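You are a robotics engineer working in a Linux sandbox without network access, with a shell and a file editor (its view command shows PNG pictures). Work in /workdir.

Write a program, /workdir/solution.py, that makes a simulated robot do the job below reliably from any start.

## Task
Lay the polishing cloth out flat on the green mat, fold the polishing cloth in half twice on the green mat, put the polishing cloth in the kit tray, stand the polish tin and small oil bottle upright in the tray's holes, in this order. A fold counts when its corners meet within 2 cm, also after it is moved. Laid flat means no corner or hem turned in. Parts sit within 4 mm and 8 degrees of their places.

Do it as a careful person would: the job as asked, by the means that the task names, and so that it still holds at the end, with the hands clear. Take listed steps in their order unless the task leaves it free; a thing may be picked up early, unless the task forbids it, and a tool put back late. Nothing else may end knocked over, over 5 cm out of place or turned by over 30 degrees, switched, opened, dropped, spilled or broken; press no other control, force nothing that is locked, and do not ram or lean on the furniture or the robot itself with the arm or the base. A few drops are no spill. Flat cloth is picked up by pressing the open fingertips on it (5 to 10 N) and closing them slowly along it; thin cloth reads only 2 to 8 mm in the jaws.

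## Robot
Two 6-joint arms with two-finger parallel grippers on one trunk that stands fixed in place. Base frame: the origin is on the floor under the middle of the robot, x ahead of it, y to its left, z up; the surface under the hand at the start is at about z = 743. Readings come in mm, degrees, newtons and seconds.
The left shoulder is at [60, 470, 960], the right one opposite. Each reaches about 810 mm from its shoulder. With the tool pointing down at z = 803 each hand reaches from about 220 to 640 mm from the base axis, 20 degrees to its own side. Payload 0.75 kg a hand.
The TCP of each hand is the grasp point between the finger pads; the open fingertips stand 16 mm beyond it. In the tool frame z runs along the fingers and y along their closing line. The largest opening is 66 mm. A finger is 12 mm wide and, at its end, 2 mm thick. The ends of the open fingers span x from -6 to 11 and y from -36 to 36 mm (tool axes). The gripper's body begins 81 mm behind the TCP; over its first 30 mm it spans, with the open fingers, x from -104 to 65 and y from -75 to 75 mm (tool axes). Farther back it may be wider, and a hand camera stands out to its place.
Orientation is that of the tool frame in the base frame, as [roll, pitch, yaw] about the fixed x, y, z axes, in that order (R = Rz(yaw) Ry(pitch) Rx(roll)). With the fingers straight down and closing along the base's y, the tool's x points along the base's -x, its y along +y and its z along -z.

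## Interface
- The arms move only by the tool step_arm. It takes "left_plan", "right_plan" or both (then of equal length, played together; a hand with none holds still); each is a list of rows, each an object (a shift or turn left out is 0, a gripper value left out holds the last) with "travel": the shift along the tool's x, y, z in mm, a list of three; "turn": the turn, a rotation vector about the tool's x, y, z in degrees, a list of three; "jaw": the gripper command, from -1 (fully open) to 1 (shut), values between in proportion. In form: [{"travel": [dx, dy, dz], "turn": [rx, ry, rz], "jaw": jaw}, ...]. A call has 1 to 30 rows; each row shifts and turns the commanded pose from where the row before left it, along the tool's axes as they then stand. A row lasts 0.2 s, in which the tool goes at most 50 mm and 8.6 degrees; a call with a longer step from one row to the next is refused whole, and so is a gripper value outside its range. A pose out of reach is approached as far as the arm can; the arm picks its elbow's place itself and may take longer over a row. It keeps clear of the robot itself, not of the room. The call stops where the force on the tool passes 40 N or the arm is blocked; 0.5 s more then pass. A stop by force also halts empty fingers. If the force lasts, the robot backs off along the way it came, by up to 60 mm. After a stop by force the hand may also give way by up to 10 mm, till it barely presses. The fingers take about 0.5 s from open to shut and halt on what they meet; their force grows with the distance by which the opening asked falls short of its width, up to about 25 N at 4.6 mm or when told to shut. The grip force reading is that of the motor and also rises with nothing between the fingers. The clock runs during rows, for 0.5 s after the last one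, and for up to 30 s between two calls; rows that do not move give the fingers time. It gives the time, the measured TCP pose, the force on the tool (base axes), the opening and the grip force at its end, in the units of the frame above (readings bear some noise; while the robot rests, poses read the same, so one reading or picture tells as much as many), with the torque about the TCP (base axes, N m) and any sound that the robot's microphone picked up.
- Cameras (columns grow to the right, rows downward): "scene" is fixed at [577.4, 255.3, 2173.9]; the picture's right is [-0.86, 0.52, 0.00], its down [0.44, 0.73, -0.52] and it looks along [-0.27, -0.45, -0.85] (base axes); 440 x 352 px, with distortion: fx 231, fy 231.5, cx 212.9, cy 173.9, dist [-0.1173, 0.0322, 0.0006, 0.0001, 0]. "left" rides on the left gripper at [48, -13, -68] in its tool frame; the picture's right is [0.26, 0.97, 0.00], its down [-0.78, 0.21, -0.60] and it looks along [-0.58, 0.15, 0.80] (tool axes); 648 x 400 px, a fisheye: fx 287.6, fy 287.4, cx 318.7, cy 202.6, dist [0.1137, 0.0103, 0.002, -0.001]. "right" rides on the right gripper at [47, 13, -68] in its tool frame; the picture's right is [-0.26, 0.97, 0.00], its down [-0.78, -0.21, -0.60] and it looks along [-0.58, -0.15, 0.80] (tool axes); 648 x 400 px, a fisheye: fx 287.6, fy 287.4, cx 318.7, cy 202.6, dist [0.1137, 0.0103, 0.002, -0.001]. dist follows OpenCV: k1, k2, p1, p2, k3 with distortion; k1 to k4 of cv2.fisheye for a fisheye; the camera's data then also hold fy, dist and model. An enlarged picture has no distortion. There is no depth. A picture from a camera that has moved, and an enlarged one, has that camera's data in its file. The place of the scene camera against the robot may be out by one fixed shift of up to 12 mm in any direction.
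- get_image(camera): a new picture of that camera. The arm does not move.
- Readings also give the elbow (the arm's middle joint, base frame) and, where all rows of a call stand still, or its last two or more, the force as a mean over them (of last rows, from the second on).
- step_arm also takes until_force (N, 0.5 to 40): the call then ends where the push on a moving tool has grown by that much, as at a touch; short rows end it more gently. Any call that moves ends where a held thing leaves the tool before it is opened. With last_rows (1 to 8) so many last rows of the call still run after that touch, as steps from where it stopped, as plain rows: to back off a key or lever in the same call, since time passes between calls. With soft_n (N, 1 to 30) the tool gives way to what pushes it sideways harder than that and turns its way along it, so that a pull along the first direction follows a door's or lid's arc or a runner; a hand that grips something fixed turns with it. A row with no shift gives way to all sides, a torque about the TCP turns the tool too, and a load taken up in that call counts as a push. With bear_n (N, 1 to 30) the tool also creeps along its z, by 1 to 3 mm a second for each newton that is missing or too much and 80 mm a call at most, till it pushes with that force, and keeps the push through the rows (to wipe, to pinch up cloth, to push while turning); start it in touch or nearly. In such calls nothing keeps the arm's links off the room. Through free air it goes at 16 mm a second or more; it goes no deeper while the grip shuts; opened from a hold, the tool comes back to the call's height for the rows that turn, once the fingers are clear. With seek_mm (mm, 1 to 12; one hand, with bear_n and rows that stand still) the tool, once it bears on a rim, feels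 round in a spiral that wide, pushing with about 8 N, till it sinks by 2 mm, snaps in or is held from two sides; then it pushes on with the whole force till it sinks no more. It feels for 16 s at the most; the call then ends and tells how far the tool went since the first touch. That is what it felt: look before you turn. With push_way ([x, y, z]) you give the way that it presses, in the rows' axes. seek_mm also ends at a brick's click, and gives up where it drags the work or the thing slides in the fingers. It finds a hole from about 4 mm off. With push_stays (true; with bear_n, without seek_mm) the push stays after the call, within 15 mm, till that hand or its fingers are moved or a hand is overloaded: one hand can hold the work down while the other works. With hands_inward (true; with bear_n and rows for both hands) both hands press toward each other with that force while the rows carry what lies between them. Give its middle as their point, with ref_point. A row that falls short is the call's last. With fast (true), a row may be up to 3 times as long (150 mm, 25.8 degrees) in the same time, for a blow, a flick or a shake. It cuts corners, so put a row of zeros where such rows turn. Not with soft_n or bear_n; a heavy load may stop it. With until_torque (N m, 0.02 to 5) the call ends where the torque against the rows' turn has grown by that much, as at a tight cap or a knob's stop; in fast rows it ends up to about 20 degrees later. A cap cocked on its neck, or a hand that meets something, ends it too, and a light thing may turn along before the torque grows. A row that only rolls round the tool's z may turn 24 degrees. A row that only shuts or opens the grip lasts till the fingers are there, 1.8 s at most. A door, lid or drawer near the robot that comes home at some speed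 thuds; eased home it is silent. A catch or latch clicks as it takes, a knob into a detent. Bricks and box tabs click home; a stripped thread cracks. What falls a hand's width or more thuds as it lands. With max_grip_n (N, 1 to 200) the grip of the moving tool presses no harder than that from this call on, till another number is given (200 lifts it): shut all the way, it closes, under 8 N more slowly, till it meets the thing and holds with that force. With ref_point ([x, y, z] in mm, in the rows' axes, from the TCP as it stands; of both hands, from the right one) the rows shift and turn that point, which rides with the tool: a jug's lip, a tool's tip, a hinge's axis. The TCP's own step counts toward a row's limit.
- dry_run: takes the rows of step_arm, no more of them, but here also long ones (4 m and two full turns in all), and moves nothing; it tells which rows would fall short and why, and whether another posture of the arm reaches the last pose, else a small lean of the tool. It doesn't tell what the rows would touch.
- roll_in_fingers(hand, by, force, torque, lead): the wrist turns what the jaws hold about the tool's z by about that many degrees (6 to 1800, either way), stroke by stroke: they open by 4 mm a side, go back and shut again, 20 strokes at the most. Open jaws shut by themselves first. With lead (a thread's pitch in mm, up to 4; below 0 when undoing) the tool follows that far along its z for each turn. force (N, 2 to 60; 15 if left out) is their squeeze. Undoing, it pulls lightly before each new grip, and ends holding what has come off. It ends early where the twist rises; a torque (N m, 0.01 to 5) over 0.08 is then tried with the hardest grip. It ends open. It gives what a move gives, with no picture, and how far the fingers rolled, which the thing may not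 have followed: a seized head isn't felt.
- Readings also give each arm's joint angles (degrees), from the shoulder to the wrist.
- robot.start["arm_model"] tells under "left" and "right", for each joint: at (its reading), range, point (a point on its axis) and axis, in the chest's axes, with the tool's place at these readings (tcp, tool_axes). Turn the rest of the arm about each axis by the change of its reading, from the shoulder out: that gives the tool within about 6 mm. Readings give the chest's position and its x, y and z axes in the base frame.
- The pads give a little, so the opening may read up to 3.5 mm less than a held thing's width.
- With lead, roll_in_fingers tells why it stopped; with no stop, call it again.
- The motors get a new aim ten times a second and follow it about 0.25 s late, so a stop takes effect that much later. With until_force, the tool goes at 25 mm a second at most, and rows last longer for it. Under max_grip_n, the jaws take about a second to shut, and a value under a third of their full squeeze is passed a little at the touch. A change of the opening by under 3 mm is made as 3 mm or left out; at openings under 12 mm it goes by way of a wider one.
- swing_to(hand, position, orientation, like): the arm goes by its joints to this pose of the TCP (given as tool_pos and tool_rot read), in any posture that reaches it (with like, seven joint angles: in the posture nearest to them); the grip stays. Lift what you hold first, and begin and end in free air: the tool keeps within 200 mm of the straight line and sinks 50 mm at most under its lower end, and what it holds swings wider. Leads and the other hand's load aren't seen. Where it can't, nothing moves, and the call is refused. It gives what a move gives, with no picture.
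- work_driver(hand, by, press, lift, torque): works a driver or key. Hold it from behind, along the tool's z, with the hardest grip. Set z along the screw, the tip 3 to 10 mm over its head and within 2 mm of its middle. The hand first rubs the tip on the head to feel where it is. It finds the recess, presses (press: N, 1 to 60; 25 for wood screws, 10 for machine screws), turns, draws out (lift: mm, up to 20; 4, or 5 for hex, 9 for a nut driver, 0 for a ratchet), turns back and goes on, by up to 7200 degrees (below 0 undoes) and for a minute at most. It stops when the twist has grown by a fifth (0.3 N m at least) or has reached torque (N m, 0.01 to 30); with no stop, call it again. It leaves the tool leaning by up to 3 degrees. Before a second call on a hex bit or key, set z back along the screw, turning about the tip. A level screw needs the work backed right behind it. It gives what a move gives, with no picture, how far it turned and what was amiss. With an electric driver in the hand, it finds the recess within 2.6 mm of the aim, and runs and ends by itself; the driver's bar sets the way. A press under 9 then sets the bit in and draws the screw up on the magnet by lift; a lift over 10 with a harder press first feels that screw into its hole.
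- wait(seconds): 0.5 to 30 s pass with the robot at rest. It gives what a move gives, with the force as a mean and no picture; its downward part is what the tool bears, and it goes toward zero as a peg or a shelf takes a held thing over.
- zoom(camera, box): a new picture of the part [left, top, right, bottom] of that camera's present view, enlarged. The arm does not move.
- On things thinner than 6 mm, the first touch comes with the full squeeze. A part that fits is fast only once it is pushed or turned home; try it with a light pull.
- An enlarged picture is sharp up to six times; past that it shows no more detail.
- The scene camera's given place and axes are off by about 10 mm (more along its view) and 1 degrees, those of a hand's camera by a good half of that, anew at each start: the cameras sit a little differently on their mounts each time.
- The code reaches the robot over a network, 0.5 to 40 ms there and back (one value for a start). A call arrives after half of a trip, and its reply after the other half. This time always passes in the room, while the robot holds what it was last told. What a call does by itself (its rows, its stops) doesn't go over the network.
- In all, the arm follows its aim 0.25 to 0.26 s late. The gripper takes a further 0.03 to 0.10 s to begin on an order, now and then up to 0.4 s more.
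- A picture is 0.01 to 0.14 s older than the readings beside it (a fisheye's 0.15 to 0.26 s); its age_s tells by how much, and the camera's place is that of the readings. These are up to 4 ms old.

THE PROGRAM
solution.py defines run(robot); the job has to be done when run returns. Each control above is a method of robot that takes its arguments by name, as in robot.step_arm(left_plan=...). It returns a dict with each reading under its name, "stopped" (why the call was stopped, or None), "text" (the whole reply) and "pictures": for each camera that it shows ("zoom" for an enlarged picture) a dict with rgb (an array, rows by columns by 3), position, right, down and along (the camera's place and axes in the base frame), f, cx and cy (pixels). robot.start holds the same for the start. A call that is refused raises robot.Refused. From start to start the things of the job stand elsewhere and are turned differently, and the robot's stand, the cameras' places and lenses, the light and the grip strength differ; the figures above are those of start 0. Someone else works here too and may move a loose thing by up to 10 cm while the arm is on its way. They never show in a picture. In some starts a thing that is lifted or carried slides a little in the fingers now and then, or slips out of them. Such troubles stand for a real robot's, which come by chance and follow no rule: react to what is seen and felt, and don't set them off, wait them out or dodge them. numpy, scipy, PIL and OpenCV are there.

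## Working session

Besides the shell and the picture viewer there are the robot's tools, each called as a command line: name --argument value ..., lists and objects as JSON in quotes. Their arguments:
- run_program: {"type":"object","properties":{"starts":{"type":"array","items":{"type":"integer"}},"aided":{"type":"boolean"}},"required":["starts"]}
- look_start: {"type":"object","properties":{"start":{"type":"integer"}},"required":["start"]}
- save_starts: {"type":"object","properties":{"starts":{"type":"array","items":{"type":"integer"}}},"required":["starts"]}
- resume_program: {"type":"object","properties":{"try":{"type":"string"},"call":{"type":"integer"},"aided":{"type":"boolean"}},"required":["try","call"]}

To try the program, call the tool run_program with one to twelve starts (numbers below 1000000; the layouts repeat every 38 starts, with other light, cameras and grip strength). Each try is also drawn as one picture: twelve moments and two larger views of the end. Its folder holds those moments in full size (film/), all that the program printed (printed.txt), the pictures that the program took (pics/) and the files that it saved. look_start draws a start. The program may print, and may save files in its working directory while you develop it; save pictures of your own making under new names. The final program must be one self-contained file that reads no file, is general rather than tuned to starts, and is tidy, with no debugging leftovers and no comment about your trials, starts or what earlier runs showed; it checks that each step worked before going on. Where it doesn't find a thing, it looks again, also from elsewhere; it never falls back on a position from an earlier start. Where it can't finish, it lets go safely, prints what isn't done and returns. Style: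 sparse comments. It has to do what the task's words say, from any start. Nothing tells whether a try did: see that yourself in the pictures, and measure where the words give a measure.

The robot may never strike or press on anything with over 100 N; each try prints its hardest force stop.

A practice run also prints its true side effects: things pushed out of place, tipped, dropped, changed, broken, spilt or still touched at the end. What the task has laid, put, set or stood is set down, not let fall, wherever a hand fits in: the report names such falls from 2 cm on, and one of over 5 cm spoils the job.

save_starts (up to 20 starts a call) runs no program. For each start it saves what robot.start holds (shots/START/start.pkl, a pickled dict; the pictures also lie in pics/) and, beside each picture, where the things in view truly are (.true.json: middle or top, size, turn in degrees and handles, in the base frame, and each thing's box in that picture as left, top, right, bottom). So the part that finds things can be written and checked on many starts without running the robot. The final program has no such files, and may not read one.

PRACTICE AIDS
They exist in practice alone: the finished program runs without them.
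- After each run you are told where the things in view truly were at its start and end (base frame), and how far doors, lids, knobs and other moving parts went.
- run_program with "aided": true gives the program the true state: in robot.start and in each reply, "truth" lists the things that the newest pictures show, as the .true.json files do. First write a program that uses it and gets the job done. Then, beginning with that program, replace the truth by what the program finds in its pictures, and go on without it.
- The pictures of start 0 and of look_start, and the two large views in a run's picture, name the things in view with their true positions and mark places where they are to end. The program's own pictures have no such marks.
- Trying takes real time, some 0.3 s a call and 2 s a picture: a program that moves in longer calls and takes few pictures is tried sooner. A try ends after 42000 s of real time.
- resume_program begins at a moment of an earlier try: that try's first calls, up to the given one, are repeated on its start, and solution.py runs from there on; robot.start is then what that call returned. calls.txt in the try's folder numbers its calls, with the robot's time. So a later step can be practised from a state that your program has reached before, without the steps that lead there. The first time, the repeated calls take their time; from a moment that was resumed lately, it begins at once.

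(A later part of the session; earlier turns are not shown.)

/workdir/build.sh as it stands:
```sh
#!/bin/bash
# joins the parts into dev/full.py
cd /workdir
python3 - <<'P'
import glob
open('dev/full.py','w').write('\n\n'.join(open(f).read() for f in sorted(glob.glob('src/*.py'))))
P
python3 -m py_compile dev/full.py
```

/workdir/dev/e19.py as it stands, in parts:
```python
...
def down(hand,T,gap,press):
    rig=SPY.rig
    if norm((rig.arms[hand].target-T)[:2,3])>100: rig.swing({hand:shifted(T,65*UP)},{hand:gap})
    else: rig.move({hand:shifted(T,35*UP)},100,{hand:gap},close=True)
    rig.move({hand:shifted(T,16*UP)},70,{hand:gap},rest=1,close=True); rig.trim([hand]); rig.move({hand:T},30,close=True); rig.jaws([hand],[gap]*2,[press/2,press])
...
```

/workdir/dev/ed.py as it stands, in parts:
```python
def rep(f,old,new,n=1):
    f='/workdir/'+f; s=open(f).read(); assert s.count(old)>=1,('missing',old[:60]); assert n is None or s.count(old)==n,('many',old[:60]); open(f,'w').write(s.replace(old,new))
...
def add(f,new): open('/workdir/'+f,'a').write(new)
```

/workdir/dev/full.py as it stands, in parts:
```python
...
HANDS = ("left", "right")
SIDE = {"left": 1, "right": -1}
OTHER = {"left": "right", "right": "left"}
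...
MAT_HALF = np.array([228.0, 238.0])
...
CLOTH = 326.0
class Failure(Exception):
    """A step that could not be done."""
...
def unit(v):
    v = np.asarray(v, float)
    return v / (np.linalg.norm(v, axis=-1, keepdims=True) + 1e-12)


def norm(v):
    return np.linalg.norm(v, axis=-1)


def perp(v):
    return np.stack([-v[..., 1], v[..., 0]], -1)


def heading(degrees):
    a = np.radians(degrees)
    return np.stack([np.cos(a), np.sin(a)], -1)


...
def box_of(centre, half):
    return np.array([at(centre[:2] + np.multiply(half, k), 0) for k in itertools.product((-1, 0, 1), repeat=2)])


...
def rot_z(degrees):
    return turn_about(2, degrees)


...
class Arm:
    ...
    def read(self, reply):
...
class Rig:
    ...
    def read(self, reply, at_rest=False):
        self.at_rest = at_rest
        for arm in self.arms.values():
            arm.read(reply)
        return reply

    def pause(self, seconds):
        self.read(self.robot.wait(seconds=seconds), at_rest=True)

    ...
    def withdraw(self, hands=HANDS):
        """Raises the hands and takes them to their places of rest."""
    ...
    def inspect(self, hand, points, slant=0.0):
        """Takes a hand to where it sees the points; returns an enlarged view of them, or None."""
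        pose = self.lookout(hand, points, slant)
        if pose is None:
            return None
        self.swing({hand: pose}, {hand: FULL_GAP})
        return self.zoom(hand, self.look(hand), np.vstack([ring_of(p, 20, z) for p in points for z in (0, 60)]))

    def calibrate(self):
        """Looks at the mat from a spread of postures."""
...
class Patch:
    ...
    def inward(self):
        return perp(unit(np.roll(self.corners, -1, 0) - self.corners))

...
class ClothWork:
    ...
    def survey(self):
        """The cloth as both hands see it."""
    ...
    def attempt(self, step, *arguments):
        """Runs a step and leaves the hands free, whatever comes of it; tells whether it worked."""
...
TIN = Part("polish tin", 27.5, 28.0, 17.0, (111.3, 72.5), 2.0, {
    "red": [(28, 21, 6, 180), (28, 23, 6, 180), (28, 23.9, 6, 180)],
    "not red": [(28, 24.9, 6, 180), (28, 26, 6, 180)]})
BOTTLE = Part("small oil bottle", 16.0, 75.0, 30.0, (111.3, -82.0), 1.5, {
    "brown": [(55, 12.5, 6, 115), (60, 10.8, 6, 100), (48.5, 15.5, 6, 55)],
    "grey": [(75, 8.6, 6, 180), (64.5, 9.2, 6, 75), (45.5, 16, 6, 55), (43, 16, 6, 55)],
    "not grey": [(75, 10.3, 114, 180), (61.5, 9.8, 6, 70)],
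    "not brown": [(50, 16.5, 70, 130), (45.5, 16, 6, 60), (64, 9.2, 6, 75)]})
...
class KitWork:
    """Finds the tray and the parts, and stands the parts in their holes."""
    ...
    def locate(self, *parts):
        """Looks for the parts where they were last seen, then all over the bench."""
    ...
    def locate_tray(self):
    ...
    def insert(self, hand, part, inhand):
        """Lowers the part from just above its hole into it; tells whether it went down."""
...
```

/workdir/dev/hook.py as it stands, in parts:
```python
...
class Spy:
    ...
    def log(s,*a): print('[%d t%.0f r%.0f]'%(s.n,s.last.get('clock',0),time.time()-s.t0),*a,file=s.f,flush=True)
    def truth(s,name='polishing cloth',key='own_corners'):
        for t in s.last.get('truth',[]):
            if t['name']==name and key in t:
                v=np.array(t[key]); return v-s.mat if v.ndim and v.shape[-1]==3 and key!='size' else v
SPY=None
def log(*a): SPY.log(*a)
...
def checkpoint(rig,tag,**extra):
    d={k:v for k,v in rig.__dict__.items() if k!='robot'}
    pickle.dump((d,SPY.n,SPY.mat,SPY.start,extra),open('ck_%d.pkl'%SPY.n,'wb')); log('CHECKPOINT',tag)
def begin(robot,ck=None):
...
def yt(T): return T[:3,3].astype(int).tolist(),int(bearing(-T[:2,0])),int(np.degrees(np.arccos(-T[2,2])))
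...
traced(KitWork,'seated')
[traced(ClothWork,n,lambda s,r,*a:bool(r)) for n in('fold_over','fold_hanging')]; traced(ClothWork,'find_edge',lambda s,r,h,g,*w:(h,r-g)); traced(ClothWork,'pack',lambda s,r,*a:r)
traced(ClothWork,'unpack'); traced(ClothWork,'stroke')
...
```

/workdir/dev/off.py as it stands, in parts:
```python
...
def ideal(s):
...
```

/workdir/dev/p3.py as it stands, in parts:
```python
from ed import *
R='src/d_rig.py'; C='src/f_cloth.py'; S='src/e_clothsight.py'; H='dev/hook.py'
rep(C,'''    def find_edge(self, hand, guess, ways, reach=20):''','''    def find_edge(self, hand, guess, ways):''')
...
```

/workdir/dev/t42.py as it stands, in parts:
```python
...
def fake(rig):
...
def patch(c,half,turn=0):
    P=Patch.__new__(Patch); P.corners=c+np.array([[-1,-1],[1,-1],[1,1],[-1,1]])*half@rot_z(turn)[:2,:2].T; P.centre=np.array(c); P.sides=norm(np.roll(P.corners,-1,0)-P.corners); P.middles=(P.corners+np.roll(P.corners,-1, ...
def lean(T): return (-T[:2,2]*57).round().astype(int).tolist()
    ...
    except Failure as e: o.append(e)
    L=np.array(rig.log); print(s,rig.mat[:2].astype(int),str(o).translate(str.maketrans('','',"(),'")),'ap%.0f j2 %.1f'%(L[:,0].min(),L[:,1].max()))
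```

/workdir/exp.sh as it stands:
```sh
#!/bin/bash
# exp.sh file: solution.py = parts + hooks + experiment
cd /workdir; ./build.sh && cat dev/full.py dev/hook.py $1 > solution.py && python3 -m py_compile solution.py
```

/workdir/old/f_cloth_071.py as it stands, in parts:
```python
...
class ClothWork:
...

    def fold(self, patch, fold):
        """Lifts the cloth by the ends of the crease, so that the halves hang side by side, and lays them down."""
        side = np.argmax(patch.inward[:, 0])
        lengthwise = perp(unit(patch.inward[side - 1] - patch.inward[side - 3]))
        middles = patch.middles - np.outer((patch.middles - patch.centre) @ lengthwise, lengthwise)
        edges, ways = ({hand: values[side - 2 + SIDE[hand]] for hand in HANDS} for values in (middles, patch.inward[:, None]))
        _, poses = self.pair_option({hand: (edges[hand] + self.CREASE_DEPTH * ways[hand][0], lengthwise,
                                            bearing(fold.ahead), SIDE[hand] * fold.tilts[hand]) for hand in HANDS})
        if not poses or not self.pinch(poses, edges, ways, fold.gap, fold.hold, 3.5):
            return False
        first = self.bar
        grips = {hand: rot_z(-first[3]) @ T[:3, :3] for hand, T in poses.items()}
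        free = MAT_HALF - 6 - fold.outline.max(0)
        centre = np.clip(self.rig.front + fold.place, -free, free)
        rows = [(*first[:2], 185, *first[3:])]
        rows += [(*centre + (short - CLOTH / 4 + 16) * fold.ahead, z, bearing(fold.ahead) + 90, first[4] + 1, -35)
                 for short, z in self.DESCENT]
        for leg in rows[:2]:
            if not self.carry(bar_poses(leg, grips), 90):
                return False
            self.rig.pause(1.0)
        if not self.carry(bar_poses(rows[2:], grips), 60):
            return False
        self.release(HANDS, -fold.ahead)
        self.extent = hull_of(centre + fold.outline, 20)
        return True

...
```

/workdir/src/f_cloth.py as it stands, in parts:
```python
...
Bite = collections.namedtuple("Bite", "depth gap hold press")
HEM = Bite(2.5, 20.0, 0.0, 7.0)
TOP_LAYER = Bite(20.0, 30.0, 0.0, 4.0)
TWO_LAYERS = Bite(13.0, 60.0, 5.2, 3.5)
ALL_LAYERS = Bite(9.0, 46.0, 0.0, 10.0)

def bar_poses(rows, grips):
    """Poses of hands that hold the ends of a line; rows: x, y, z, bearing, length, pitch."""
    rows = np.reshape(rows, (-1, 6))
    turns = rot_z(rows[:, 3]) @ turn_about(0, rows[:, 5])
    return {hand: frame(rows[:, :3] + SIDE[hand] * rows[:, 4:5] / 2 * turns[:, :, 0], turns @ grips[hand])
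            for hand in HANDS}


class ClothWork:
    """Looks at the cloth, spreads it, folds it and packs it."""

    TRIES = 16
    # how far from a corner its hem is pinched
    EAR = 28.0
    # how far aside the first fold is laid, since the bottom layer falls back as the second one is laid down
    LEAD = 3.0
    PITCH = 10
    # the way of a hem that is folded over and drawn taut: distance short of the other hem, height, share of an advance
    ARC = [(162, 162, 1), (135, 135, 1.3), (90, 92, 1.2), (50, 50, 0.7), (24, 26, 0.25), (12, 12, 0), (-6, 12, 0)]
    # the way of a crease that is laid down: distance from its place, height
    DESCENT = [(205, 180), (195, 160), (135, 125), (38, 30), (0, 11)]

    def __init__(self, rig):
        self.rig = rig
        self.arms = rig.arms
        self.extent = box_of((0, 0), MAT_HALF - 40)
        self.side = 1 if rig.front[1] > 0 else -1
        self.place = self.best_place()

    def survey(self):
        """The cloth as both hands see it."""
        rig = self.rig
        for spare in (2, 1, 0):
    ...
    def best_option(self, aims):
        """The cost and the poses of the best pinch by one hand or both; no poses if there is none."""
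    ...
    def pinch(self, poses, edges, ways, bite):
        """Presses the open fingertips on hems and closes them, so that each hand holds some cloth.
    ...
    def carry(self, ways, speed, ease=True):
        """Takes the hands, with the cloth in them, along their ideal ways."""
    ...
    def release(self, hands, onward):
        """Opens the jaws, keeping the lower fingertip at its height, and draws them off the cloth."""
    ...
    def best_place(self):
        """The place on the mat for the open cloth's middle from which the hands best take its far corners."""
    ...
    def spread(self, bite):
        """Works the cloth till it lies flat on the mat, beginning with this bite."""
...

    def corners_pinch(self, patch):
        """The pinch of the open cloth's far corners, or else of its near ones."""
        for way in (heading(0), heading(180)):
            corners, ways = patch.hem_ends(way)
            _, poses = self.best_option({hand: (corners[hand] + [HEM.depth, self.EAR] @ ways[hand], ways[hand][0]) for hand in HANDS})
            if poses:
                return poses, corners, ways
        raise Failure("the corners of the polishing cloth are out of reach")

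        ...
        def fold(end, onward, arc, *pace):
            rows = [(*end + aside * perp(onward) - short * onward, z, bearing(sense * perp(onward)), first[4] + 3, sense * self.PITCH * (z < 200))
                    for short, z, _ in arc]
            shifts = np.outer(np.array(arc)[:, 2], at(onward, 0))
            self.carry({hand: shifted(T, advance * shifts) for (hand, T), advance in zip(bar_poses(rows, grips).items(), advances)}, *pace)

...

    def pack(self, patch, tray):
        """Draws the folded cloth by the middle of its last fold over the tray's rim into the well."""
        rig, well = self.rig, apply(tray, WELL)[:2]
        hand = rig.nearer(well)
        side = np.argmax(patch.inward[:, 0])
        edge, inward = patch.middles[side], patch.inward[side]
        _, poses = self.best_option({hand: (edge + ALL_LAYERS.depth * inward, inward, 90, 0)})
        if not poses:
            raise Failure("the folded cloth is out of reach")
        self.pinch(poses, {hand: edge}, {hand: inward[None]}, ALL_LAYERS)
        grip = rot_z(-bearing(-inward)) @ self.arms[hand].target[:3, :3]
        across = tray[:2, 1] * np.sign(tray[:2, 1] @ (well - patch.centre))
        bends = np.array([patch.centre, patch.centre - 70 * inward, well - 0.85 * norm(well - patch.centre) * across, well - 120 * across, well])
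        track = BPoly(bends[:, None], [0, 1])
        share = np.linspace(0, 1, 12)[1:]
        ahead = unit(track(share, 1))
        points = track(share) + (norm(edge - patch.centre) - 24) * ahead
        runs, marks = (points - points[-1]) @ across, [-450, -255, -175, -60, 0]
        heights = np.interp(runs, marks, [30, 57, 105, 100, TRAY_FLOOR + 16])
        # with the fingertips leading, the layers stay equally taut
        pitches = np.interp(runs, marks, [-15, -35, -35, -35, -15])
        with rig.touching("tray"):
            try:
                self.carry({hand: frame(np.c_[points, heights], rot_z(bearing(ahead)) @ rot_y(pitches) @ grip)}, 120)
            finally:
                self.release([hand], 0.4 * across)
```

```bash
cd /workdir && cat dev/ed.py && cp src/f_cloth.py dev/f_cloth_107.py && python3 - <<'P'
import re
s=open('src/f_cloth.py').read()
a=s.index('    def corners_pinch(self, patch):'); b=s.index('    def pack(self, patch, tray):')
new='''    def fold(self, patch, fold):
        """Lifts the cloth by the ends of the crease, so that the halves hang side by side, and lays them down."""
        side = np.argmax(patch.inward @ heading(fold.lengthwise))
        lengthwise = perp(unit(patch.inward[side - 1] - patch.inward[side - 3]))
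        edges, ways = ({hand: values[side - 2 + SIDE[hand]] for hand in HANDS}
                       for values in (patch.middles - fold.lead * patch.inward[side], patch.inward[:, None]))
        _, poses = self.best_option({hand: (edges[hand] + fold.bite.depth * ways[hand][0], lengthwise, fold.turn - fold.lengthwise, tilt)
                                     for hand, tilt in zip(HANDS, fold.tilts)})
        if not poses:
            raise Failure("the middle of the cloth is out of reach")
        self.pinch(poses, edges, ways, fold.bite)
        first = self.bar
        grips = {hand: rot_z(-first[3]) @ T[:3, :3] for hand, T in poses.items()}
        rows = [(*fold.centre + (short - CLOTH / 4 + 16) * heading(fold.turn), z, 90 + fold.turn, first[4] + 1, -35) for short, z in self.DESCENT]
        for row in ((*first[:2], 185, *first[3:]), rows[0]):
            self.carry(bar_poses(row, grips), 90)
            self.rig.pause(1.0)
        self.carry(bar_poses(rows[1:], grips), 60)
        self.release(HANDS, -1.5 * heading(fold.turn))
        self.extent = box_of(fold.centre, [CLOTH / 4 + 30, first[4] / 2 + 40])

'''
s=s[:a]+new+s[b:]
s=s.replace('''TWO_LAYERS =''','''ONE_LAYER = Bite(13.0, 31.0, 0.0, 3.5)
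TWO_LAYERS =''')
s=s.replace('''

def bar_poses''','''# a fold: its pinch, the bearing from the lower half to the upper, the hands' tilts, the crease's shift toward
# the lower half, and the place and bearing with which it ends
Fold = collections.namedtuple("Fold", "bite lengthwise tilts lead centre turn")


def bar_poses''')
a=s.index('    # how far aside the first fold is laid'); b=s.index('    # the way of a crease that is laid down')
s=s[:a]+s[b:]
s=s.replace('''        self.place = self.best_place()
''','''        self.place = self.best_place()
        strip = np.clip(rig.front + [-5, -42 * self.side], [100, 175] - MAT_HALF, MAT_HALF - [100, 175])
        self.folds = (Fold(ONE_LAYER, 0, (6, -6), 0, strip, 0),
                      Fold(TWO_LAYERS, 90 * self.side, 24 * self.side + np.array([12, -12]), 3, rig.front + [10, -35 * self.side], 20 * self.side))
''')
open('src/f_cloth.py','w').write(s)
h=open('dev/hook.py').read()
h=h.replace("for n in('fold_over','fold_hanging')]","for n in('fold',)]")
open('dev/hook.py','w').write(h)
P
./build.sh; cd dev; cat > t104.py <<'P'
from t42 import *
seen=set()
for s in range(38):
    rig=ideal(s)
    if not rig or tuple(rig.mat) in seen: continue
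    seen.add(tuple(rig.mat)); W=ClothWork(fake(rig)); o=[]
    _p,_r=W.pinch,W.release
    W.pinch=lambda P,*a,**k:(o.append(('P',[yt(T)[1:] for h,T in P.items()])),_p(P,*a,**k))[1]
    W.release=lambda H,*a:(o.append(('R',[lean(rig.arms[h].target) for h in H])),_r(H,*a))
    try:
        W.find_edge=lambda h,g,w:g; rig.look=lambda *a,**k:None
        W.fold(patch(W.place,[163,163]),W.folds[0]); rig.withdraw()
        W.fold(patch(W.folds[0].centre,[81,163]),W.folds[1]); rig.withdraw()
    except Failure as e: o.append(e)
    L=np.array(rig.log); print(s,rig.mat[:2].astype(int),(W.place+rig.mat[:2]).astype(int),(W.folds[0].centre+rig.mat[:2]).astype(int),str(o).translate(str.maketrans('','',"(),'")),'ap%.0f j2 %.1f'%(L[:,0].min(),L[:,1].max()))
P
python3 t104.py
```

```text
def rep(f,old,new,n=1):
    f='/workdir/'+f; s=open(f).read(); assert s.count(old)>=1,('missing',old[:60]); assert n is None or s.count(old)==n,('many',old[:60]); open(f,'w').write(s.replace(old,new))
def cut(f,a,b,new):
    f='/workdir/'+f; s=open(f).read(); i=s.index(a); j=s.index(b,i+1) if b else len(s); open(f,'w').write(s[:i]+new+s[j:])
def add(f,new): open('/workdir/'+f,'a').write(new)Traceback (most recent call last):
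  File "/workdir/dev/t104.py", line 12, in <module>
    W.fold(patch(W.place,[163,163]),W.folds[0]); rig.withdraw()
    ~~~~~~^^^^^^^^^^^^^^^^^^^^^^^^^^^^^^^^^^^^^
  File "/workdir/dev/full.py", line 1480, in fold
    self.rig.pause(1.0)
    ~~~~~~~~~~~~~~^^^^^
  File "/workdir/dev/full.py", line 582, in pause
    self.read(self.robot.wait(seconds=seconds), at_rest=True)
              ^^^^^^^^^^^^^^^
AttributeError: 'types.SimpleNamespace' object has no attribute 'wait'
```

```bash
cd /workdir/dev; sed -i 's/rig.look=lambda \*a,\*\*k:None$/rig.look=rig.pause=lambda *a,**k:None/' t104.py; python3 t104.py
```

```text
0 [493 -19] [440 -22] [425 -42] [P [6 6] R [[-33 6] [-33 -6]] P [36 11] R [[-35 19] [-19 -11]]] ap12 j2 -8.1
1 [393  81] [415  22] [425  42] [P [6 6] R [[-33 6] [-33 -6]] P [11 36] R [[-19 11] [-35 -19]]] ap12 j2 -8.1
2 [443  31] [415  22] [425  42] [P [6 6] R [[-33 6] [-33 -6]] P [11 36] R [[-19 11] [-35 -19]]] ap12 j2 -8.1
3 [443 131] [415  72] [425  68] [P [6 6] R [[-33 1] [-33 -6]] P [11 36] R [[-19 11] [-35 -19]]] ap15 j2 -7.2
7 [393 -69] [415 -22] [425 -42] [P [6 6] R [[-33 6] [-33 -6]] P [36 11] R [[-35 19] [-19 -11]]] ap12 j2 -8.1
10 [393 -19] [415 -22] [425 -42] [P [6 6] R [[-33 6] [-33 -6]] P [36 11] R [[-35 19] [-19 -11]]] ap12 j2 -8.1
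11 [393  31] [415  22] [425  42] [P [6 6] R [[-33 6] [-33 -6]] P [11 36] R [[-19 11] [-35 -19]]] ap12 j2 -8.1
18 [543 -69] [490 -22] [425 -42] [P [6 6] R [[-33 6] [-33 -6]] P [36 11] R [[-35 19] [-19 -11]]] ap12 j2 -8.1
20 [443  81] [415  22] [425  42] [P [6 6] R [[-33 6] [-33 -6]] P [11 36] R [[-19 11] [-35 -19]]] ap12 j2 -8.1
21 [443 -69] [415 -22] [425 -42] [P [6 6] R [[-33 6] [-33 -6]] P [36 11] R [[-35 19] [-19 -11]]] ap12 j2 -8.1
25 [493  81] [440  22] [425  42] [P [6 6] R [[-33 6] [-33 -6]] P [11 36] R [[-19 11] [-35 -19]]] ap12 j2 -8.1
26 [393 131] [415  72] [425  68] [P [6 6] R [[-33 1] [-33 -6]] P [11 36] R [[-19 11] [-35 -19]]] ap15 j2 -7.2
28 [443 -19] [415 -22] [425 -42] [P [6 6] R [[-33 6] [-33 -6]] P [36 11] R [[-35 19] [-19 -11]]] ap12 j2 -8.1
```

```bash
cd /workdir && cat > dev/e34r.py <<'P'
@guarded
def run(robot):
    global SNAP
    SNAP=False
    rig=begin(robot,'107_start26/ck_116.pkl'); W=ClothWork(rig); P=SPY.extra['P']
    SPY.get_image(camera='scene'); checkpoint(rig,'flat',P=P)
    W.attempt(W.fold,P,W.folds[0]); P=W.survey(); checkpoint(rig,'strip',P=P)
    W.attempt(W.fold,P,W.folds[1]); P=W.survey(); checkpoint(rig,'packet',P=P)
P
./exp.sh dev/e34r.py; cat dev/t75.py | head -30
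```

```text
# stagger of the layers (bottom to top) through the steps: along | across | z
from off import *
import re,ast
def stages(f):
    out=[]; last=None; side=None
    for l in open(f):
        m=re.match(r'\[(\d+) t\d+ r\d+\] (\w+) ?(.*)',l)
        if not m: continue
        n,k,r=m.groups(); T=re.search(r'\[\[.*\]\]',r)
        if k=='patch' and T: last=np.array(ast.literal_eval(T[0]),float)
        if k=='hang': out.append(('hang',n,np.array(ast.literal_eval(T[0]),float)))
        if k=='CHECKPOINT' and last is not None: out.append((r.strip(),n,last))
    return out
def fm(v): return ' '.join('%3d'%round(x) for x in v)
if __name__=='__main__':
  for f in sorted(sum([glob.glob('/workdir/runs/%s/log.txt'%p) for p in sys.argv[1].split(',')],[])):
    run=f.split('/')[-2]; S=stages(f)
    if len(S)<2: continue
    m=1 if rig_of(run).front[1]>0 else -1; order=None
    for k,n,C in S:
        if k=='flat':
            far=np.argsort(C[:,0])[2:]; near=np.argsort(C[:,0])[:2]
            if rig_of(run).front[0]<-100: far,near=near,far
            far=far[np.argsort(m*C[far,1])]; near=near[np.argsort(m*C[near,1])]; order=[far[0],near[0],near[1],far[1]]
            D=C[order]; print(run,n,'flat hems %.0f %.0f diag %.0f'%(norm(D[0]-D[3]),norm(D[1]-D[2]),norm(D[0]-D[2])-norm(D[1]-D[3])),'z',fm(D[:,2])); continue
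        if order is None: continue
        D=C[order]; mis=norm(D[:,None]-D).max()
        if k=='strip':
            u=unit((D[2]+D[3]-D[0]-D[1])[:2]); c=D[:,:2].mean(0); a=np.abs((D[:,:2]-c)@u); b=(D[:,:2]-c)@perp(u)*m; z=D[:,2]; mis=max(norm(D[0]-D[1]),norm(D[2]-D[3]))
        elif k=='hang': a,b,z=-D[:,2],m*D[:,1],D[:,0]
```

resume_program --try "107_start26" --call 116 --aided true

```text
start 26: the program ran to its end; ended at 285 s after 62 calls; force stops 0; side effects: none; picture: runs/108_start26/film.png
truly, at the start (base frame, mm): polishing cloth middle [347.0, 136.0, 759.0], its own corners [[265.0, 191.0, 744.0], [342.0, 139.0, 744.0], [487.0, 90.0, 744.0], [275.0, 114.0, 744.0]], 27% lying open; green mat top [393.0, 131.0, 743.0], turned -90.0 degrees; kit tray top [314.0, -254.0, 745.0], turned -90.0 degrees; polish tin middle [280.0, 436.0, 754.0], turned 155.0 degrees; small oil bottle middle [506.0, 416.0, 777.0], turned 86.0 degrees; kit tray middle [353.0, -254.0, 755.0], turned -90.0 degrees
truly, at the end (base frame, mm): polishing cloth middle [433.0, 40.0, 747.0], its own corners [[534.0, 94.0, 749.0], [515.0, 102.0, 744.0], [532.0, 92.0, 744.0], [533.0, 89.0, 744.0]], 26% lying open; green mat top [393.0, 131.0, 743.0], turned -90.0 degrees; kit tray top [314.0, -254.0, 745.0], turned -90.0 degrees; polish tin middle [280.0, 436.0, 754.0], turned 155.0 degrees; small oil bottle middle [506.0, 416.0, 777.0], turned 86.0 degrees; kit tray middle [353.0, -254.0, 755.0], turned -90.0 degrees
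```

```bash
cd /workdir && grep -E "patch|hang|CHECK|pinch" runs/108_start26/log.txt | cut -c1-230; sed -n 30,50p dev/t75.py; cd dev; python3 t75.py '106*' | grep -E "packet|packed|strip" | awk '/packe/{print prev; print; prev=""; next}{prev=$0}' | grep -v '^$' | cut -c1-150
```

```text
[117 t184 r1] CHECKPOINT flat
[127 t199 r32] pinch (None, [2.0, 2.2], [('l', [21, 83, 1], -88, 6), ('r', [31, -210, 1], 91, 6)], 'W11')
[130 t204 r46] hang [[11, -166, -150], [9, 159, -152], [-8, 163, -155], [-4, -163, -148]] dz -4 [2.0, 2.2]
[133 t209 r60] hang [[9, -164, -149], [16, 163, -143], [-9, 165, -151], [-3, -159, -152]] dz 2 [2.0, 2.2]
[142 t224 r88] patch u11.59 [165. 330. 164. 330.] b [3. 2. 3. 3.] r3 s8 a0.52 k-1 [100. 100. 100.   3.] [[118, -228, 6], [114, 100, 4], [115, 103, 1], [115, -225, 1]] 0.51
[142 t224 r88] CHECKPOINT strip
[155 t248 r146] pinch (None, [5.6, 5.0], [('l', [112, -59, 2], 0, 11), ('r', [-28, -58, 4], 0, 36)], 'W11')
[161 t257 r177] hang [[35, 80, -131], [-5, 86, -122], [19, 79, -137], [20, 78, -134]] dz 1 [5.3, 5.0]
[164 t263 r198] hang [[40, 84, -127], [-3, 86, -120], [23, 80, -135], [22, 78, -132]] dz 0 [5.2, 4.8]
[178 t285 r237] patch u11.49 [167. 165. 166. 165.] b [3. 2. 5. 2.] r4 s9 a0.26 k7 [  1. 100. 100.   4.] [[141, -37, 6], [122, -29, 1], [139, -39, 1], [140, -42, 1]] 0.26
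[178 t285 r237] CHECKPOINT packet
        elif k=='hang': a,b,z=-D[:,2],m*D[:,1],D[:,0]
        elif k=='packet': a,b,z=D[:,0],m*D[:,1],D[:,2]
        elif k=='packed': a,b,z=D[:,1],-m*D[:,0],D[:,2]
        else: continue
        if k!='hang' or 'h' in sys.argv: print('   %-6s %4s'%(k,n),fm(a-a.mean()),'|',fm(b-b.mean()),'|',fm(z),'MIS %.0f'%mis)
   strip   320   0   0   4  -4 |   1  -1  -4   4 |   5   1   1   4 MIS 12
   packet  360 -10  -1  14  -4 |   4  -2  -4   0 |   1  14   9  15 MIS 27
   packet  400 -10   2  12  -4 |   2   0  -4   0 |   1   8   3  11 MIS 23
   packed  420  -9   2   7   1 |   8   0  -8  -2 |   3  11   7  12 MIS 23
   packed  441  -9   1   7   1 |   8   1  -7  -2 |   3  10   7  12 MIS 22
   strip   340  -2   2   2  -2 |   5  -5  -9   9 |  15   1   1   2 MIS 18
   packet  381 -26 -16  68 -28 |  46 -54 -48  56 |   1   1   1   5 MIS 142
   strip   609  -1   1   0   0 |   6  -6  -8   8 |  15   1   2   1 MIS 19
   packet  649 -56 -24  38  40 |  36  12 -39  -8 |   2   1   6   1 MIS 120
   strip  1131  -1   1   2  -2 |   1  -1  -1   1 |  10   1   2   6 MIS 9
   packet 1171 -19  -1  18   3 |   4  -1  -3   0 |   1   5   8   9 MIS 38
   packet 1202 -18  -2  18   2 |   4  -1  -3   0 |   1   5   8   9 MIS 37
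   strip   714  -3   3   0   0 |   2  -2   0   0 |   3   4   6   8 MIS 7
   packet  755 -11   6   2   3 |  -1   1   1  -2 |   4   3  13  13 MIS 17
   packet  786 -10   6   2   4 |  -2   1   2  -2 |   4   2  10  11 MIS 16
   packed  807  -2  11   6 -14 |   0   0  -3   2 |   6   5  13  17 MIS 28
   packed  827  -3  10   7 -13 |   0   0   0   0 |   5   3  14  25 MIS 32
   strip   265  -4   4   3  -3 |   3  -3  -3   3 |   8   1   1   5 MIS 12
   packet  304 -14  -2  18  -3 |  -4  -8   4   8 |   1   1   1   6 MIS 33
   packet  335 -13  -2  18  -2 |  -5  -8   4   9 |   1   1   1   6 MIS 32
   strip   724  -3   3  -1   1 |   5  -5  -2   2 |   6   1   3   5 MIS 12
   packet  758 -31 -15  24  22 | -49 -11  31  30 |   1   2   2   4 MIS 97
   strip  1176  -3   3   1  -1 |   5  -5  -8   8 |  14   1   3   4 MIS 17
   packet 1216 -28 -12  27  13 |  16 -14  -2  -1 |   9   2   3   1 MIS 58
   strip   593  -4   4   5  -5 |  -7   7  -4   4 |   4   5   1   3 MIS 17
   packet  638 -23 -15  16  23 |  25 -21 -15  10 |   1   1   1   1 MIS 56
```

```bash
cd /workdir; for f in runs/106*/log.txt runs/095*/log.txt; do grep -E "^\[[0-9]+ t[0-9]+ r[0-9]+\] (pinch|hang|CHECKPOINT packet|patch)" $f | awk -v f=$f '/ pinch /{p=$0} / hang /{n++; if(n%2==0){print substr(f,6,11), substr(p,index(p,"None")+5,75); print "      ", substr($0,index($0,"hang")+5)}}'; done | tr -d "(),'" | cut -c1-130 | head -70
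```

```text
106_start13  [5.4 5.1] [l [-33 29 4] -3 36 r [101 23 2] -3 11] W
       [[-5 84 -145] [6 74 -157] [10 72 -158] [29 81 -137]] dz 5 [5.4 4.8]
106_start25  [5.5 4.8] [l [-27 -24 1] 5 6 r [-166 -38 3] 5 29] W
       [[-46 36 -176] [-24 -61 -139] [14 -79 -141] [0 11 -176]] dz 2 [5.5 4.8]
106_start25  [5.5 5.2] [l [-13 -13 2] 1 11 r [-155 -17 3] 1 29] 
       [[-28 33 -180] [-62 8 -180] [-64 44 -180] [-15 54 -180]] dz -4 [5.5 5.2]
106_start25  [5.5 5.5] [l [-13 -32 2] 0 11 r [-150 -31 4] 0 36] 
       [[-11 -91 -134] [23 -86 -135] [16 -76 -155] [2 -86 -141]] dz -0 [5.5 5.5]
106_start26  [5.1 4.6] [l [88 -69 1] 1 6 r [-49 -74 3] 1 29] W11
       [[25 -83 -135] [-12 -80 -141] [0 -83 -149] [24 -78 -137]] dz -1 [4.8 4.6]
106_start36  [5.3 5.5] [l [44 -51 2] -2 11 r [-94 -47 4] -2 36] 
       [[-7 -82 -133] [25 -87 -139] [18 -76 -158] [12 -78 -136]] dz 1 [5.3 5.1]
106_start36  [4.6 5.5] [l [42 -28 2] -1 11 r [-97 -25 3] -1 29] 
       [[-15 33 -178] [35 -17 -178] [28 -16 -178] [-5 33 -178]] dz 0 [4.6 5.3]
106_start36  [4.8 5.3] [l [42 -8 2] 3 11 r [-97 -17 3] 3 29] W11
       [[-55 27 -182] [-39 46 -182] [-41 17 -182] [-45 -3 -178]] dz -6 [5.1 5.3]
106_start37  [10.1 4.6] [l [-88 -46 4] -1 36 r [51 -52 2] -1 11] 
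       [[-52 -61 -186] [-68 -40 -181] [-69 -80 -186] [-38 -81 -186]] dz 12 [6.1 4.6]
095_start11  t477 r1015] pinch True [4.7 5.0] [l [79 -4 2] 2 11 r [-6
       [[2 -72 -149] [12 -69 -144] [18 -54 -150] [-5 -71 -132]] dz 0 [4.3 5.0]
095_start11  t848 r1882] pinch True [5.9 9.3] [l [82 10 2] 3 11 r [-5
       [[13 -79 -144] [-21 -75 -127] [-11 -75 -150] [8 -71 -149]] dz 1 [5.6 5.3]
095_start13  t277 r553] pinch True [5.4 4.8] [l [-61 39 3] -5 29 r [7
       [[20 74 -140] [-1 71 -145] [2 62 -158] [16 76 -141]] dz 0 [5.4 4.4]
095_start13  t1220 r2752] pinch True [5.8 6.5] [l [-59 33 3] -1 29 r 
       [[23 67 -141] [2 70 -146] [-9 75 -145] [-27 65 -121]] dz -0 [5.4 5.8]
095_start17  t441 r919] pinch True [4.8 5.9] [l [85 -61 2] 2 11 r [-5
       [[1 -78 -149] [4 -71 -146] [22 -74 -138] [-7 -83 -135]] dz 5 [4.4 5.7]
095_start22  t557 r1190] pinch True [5.7 5.0] [l [-38 -4 4] 0 36 r [9
       [[21 84 -138] [2 69 -155] [-1 69 -157] [0 81 -145]] dz -2 [5.0 5.0]
095_start22  t976 r2104] pinch True [5.0 4.6] [l [-53 3 4] -3 36 r [8
       [[-13 -37 -180] [-67 -29 -166] [-7 -20 -174] [-5 -25 -174]] dz -14 [4.8 4.4]
095_start25  t1016 r2099] pinch True [4.4 3.7] [l [-28 -35 2] 7 11 r 
       [[4 -70 -143] [-17 -81 -124] [28 -78 -137] [16 -69 -140]] dz -1 [4.1 3.7]
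095_start25  t1325 r2834] pinch True [4.4 5.2] [l [-31 -44 1] 0 6 r [
       [[35 -78 -134] [7 -84 -139] [1 -67 -158] [-15 -81 -135]] dz -5 [4.4 5.2]
095_start26  t262 r528] pinch True [4.7 5.0] [l [81 -51 1] 0 6 r [-55
       [[21 -79 -138] [-9 -74 -145] [6 -71 -160] [16 -73 -140]] dz 0 [4.7 5.0]
095_start26  t682 r1503] pinch True [4.5 5.6] [l [70 -71 1] -5 0 r [-
       [[14 -61 -148] [-14 -64 -146] [-18 -66 -142] [23 -55 -132]] dz 1 [4.6 5.6]
095_start26  t1056 r2378] pinch True [4.7 5.0] [l [79 -76 1] -5 6 r [
       [[7 -78 -146] [29 -73 -132] [-4 -77 -143] [-11 -57 -152]] dz -1 [4.7 5.0]
095_start3/  t772 r1627] pinch True [4.6 5.3] [l [37 -63 1] 0 6 r [-1
       [[10 -69 -153] [22 -67 -146] [15 -73 -137] [1 -72 -145]] dz -1 [4.4 5.3]
095_start32  t296 r575] pinch True [8.4 4.8] [l [-103 22 3] 1 29 r [3
       [[23 76 -141] [-12 76 -144] [5 66 -157] [22 75 -142]] dz -3 [4.8 4.8]
095_start32  t1182 r2598] pinch True [4.8 4.8] [l [-106 56 4] 6 36 r 
       [[-1 78 -144] [29 58 -125] [19 70 -155] [2 58 -156]] dz 4 [4.8 4.8]
095_start32 8 t1710 r3746] pinch True [6.0 4.4] [l [-103 44 4] -2 36 r
       [[6 86 -147] [-4 86 -133] [25 77 -141] [25 67 -143]] dz 1 [5.6 4.4]
095_start37  t360 r699] pinch True [5.1 4.8] [l [-116 -2 3] 1 29 r [2
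       [[14 81 -144] [0 69 -153] [-4 86 -142] [27 78 -134]] dz 1 [5.1 4.8]
095_start37  t971 r2067] pinch True [4.6 5.9] [l [-125 -33 3] 4 24 r 
       [[0 89 -137] [15 85 -138] [22 48 -144] [-13 40 -155]] dz 0 [4.6 5.9]
095_start9/  t356 r819] pinch True [5.2 5.5] [l [35 -15 2] 4 18 r [-1
       [[1 -90 -146] [-4 -95 -131] [18 -81 -149] [6 -74 -135]] dz -2 [5.2 5.2]
095_start9/  t829 r1833] pinch True [5.2 5.5] [l [24 11 2] 2 11 r [-1
       [[26 -71 -143] [23 -54 -143] [-1 -62 -160] [-18 -61 -139]] dz 4 [4.9 5.5]
095_start9/  t1246 r2808] pinch True [4.7 3.9] [l [31 1 2] 0 11 r [-1
       [[19 -74 -144] [19 -86 -138] [25 -87 -134] [8 -91 -132]] dz -8 [4.4 3.6]
```

```bash
cd /workdir && python3 - <<'P'
import sys; sys.path.insert(0,'dev')
from ed import *
rep('src/f_cloth.py','self.extent = box_of(fold.centre, [CLOTH / 4 + 30, first[4] / 2 + 40])','self.extent = box_of(fold.centre, np.abs(rot_z(fold.turn)[:2, :2]) @ [CLOTH / 4, first[4] / 2] + 30)')
P
cat > dev/e34.py <<'P'
def mis(strip=False):
    C=SPY.truth(); d=np.sort(norm(C[:,None]-C),1); return d[:,1].max() if strip else d.max()
def looks(rig,h,pts):
    rig.withdraw([OTHER[h]]); return [rig.inspect(h,pts,s) for s in (48,0)]
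def folds_b(W):
    m=W.side; f=W.rig.front
    return (Fold(ONE_LAYER,0,6*m+np.array([-12,12]),0,np.clip(f+[-20,-50*m],[182,120]-MAT_HALF,MAT_HALF-[182,120]),78*m),Fold(TWO_LAYERS,0,(36,-36),3,f+[0,15-15*m],0))
@guarded
def run(robot):
    global SNAP
    SNAP=False
    rig=begin(robot); rig.calibrate(); K=KitWork(rig); K.locate(TIN,BOTTLE); K.locate_tray(); W=ClothWork(rig); W.TRIES=10; bite=HEM
    r=int(robot.start['left_tool_pos'][0]*10); F=[W.folds,folds_b(W)]
    for cycle in range(5):
      if SPY.n>620: break
      try:
        P=W.spread(bite); checkpoint(rig,'flat',P=P); bite=HEM
        f=F[(r+cycle)%2]; log('variant','AB'[(r+cycle)%2])
        if not W.attempt(W.fold,P,f[0]): continue
        P=W.survey(); bite=TOP_LAYER; checkpoint(rig,'strip',P=P)
        if mis(True)>18 or not W.attempt(W.fold,P,f[1]): continue
        P=W.survey(); m=W.side; h=HANDS[int(m<0)]; looks(rig,h,W.extent); checkpoint(rig,'packet',P=P,tray=K.tray)
      except Failure as e: log('FAILURE',e)
    rig.withdraw()
P
./exp.sh dev/e34.py; cd dev; sed -e 's/W=ClothWork(fake(rig)); o=\[\]/W=ClothWork(fake(rig)); o=[]; m=W.side; f=rig.front; W.folds=(Fold(ONE_LAYER,0,6*m+np.array([-12,12]),0,np.clip(f+[-20,-50*m],[182,120]-MAT_HALF,MAT_HALF-[182,120]),78*m),Fold(TWO_LAYERS,0,(36,-36),3,f+[0,15-15*m],0))/' -e 's/\[81,163\])/[81,163],78*m)/' t104.py > t105.py; python3 t105.py
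```

```text
0 [493 -19] [440 -22] [447 -50] [P [6 17] R [[7 4] [-24 -27]] P [36 36] R [[-9 34] [-9 -34]]] ap22 j2 -2.5
1 [393  81] [415  22] [410  50] [P [17 6] R [[-19 28] [11 -3]] P [36 36] R [[-9 34] [-5 -34]]] ap20 j2 -4.5
2 [443  31] [415  22] [410  50] [P [17 6] R [[-19 28] [11 -3]] P [36 36] R [[-9 34] [-5 -34]]] ap20 j2 -4.5
3 [443 131] [415  72] [410  50] [P [17 6] R [[-19 28] [11 -3]] P [36 36] R [[-9 34] [-5 -34]]] ap16 j2 -4.4
7 [393 -69] [415 -22] [410 -50] [P [6 17] R [[11 3] [-19 -28]] P [36 36] R [[-9 34] [-9 -34]]] ap20 j2 -4.5
10 [393 -19] [415 -22] [410 -50] [P [6 17] R [[11 3] [-19 -28]] P [36 36] R [[-9 34] [-9 -34]]] ap20 j2 -4.5
11 [393  31] [415  22] [410  50] [P [17 6] R [[-19 28] [11 -3]] P [36 36] R [[-9 34] [-5 -34]]] ap20 j2 -4.4
18 [543 -69] [490 -22] [497 -50] [P [6 17] R [[-4 7] [-24 -27]] P [36 36] R [[-9 34] [-9 -34]]] ap23 j2 -1.7
20 [443  81] [415  22] [410  50] [P [17 6] R [[-19 28] [11 -3]] P [36 36] R [[-9 34] [-5 -34]]] ap20 j2 -4.5
21 [443 -69] [415 -22] [410 -50] [P [6 17] R [[11 3] [-19 -28]] P [36 36] R [[-9 34] [-9 -34]]] ap20 j2 -4.5
25 [493  81] [440  22] [447  50] [P [17 6] R [[-24 27] [7 -4]] P [36 36] R [[-9 34] [-5 -34]]] ap22 j2 -2.5
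26 [393 131] [415  72] [410  50] [P [17 6] R [[-19 28] [11 -3]] P [36 36] R [[-9 34] [-5 -34]]] ap16 j2 -4.4
28 [443 -19] [415 -22] [410 -50] [P [6 17] R [[11 3] [-19 -28]] P [36 36] R [[-9 34] [-9 -34]]] ap20 j2 -4.5
```

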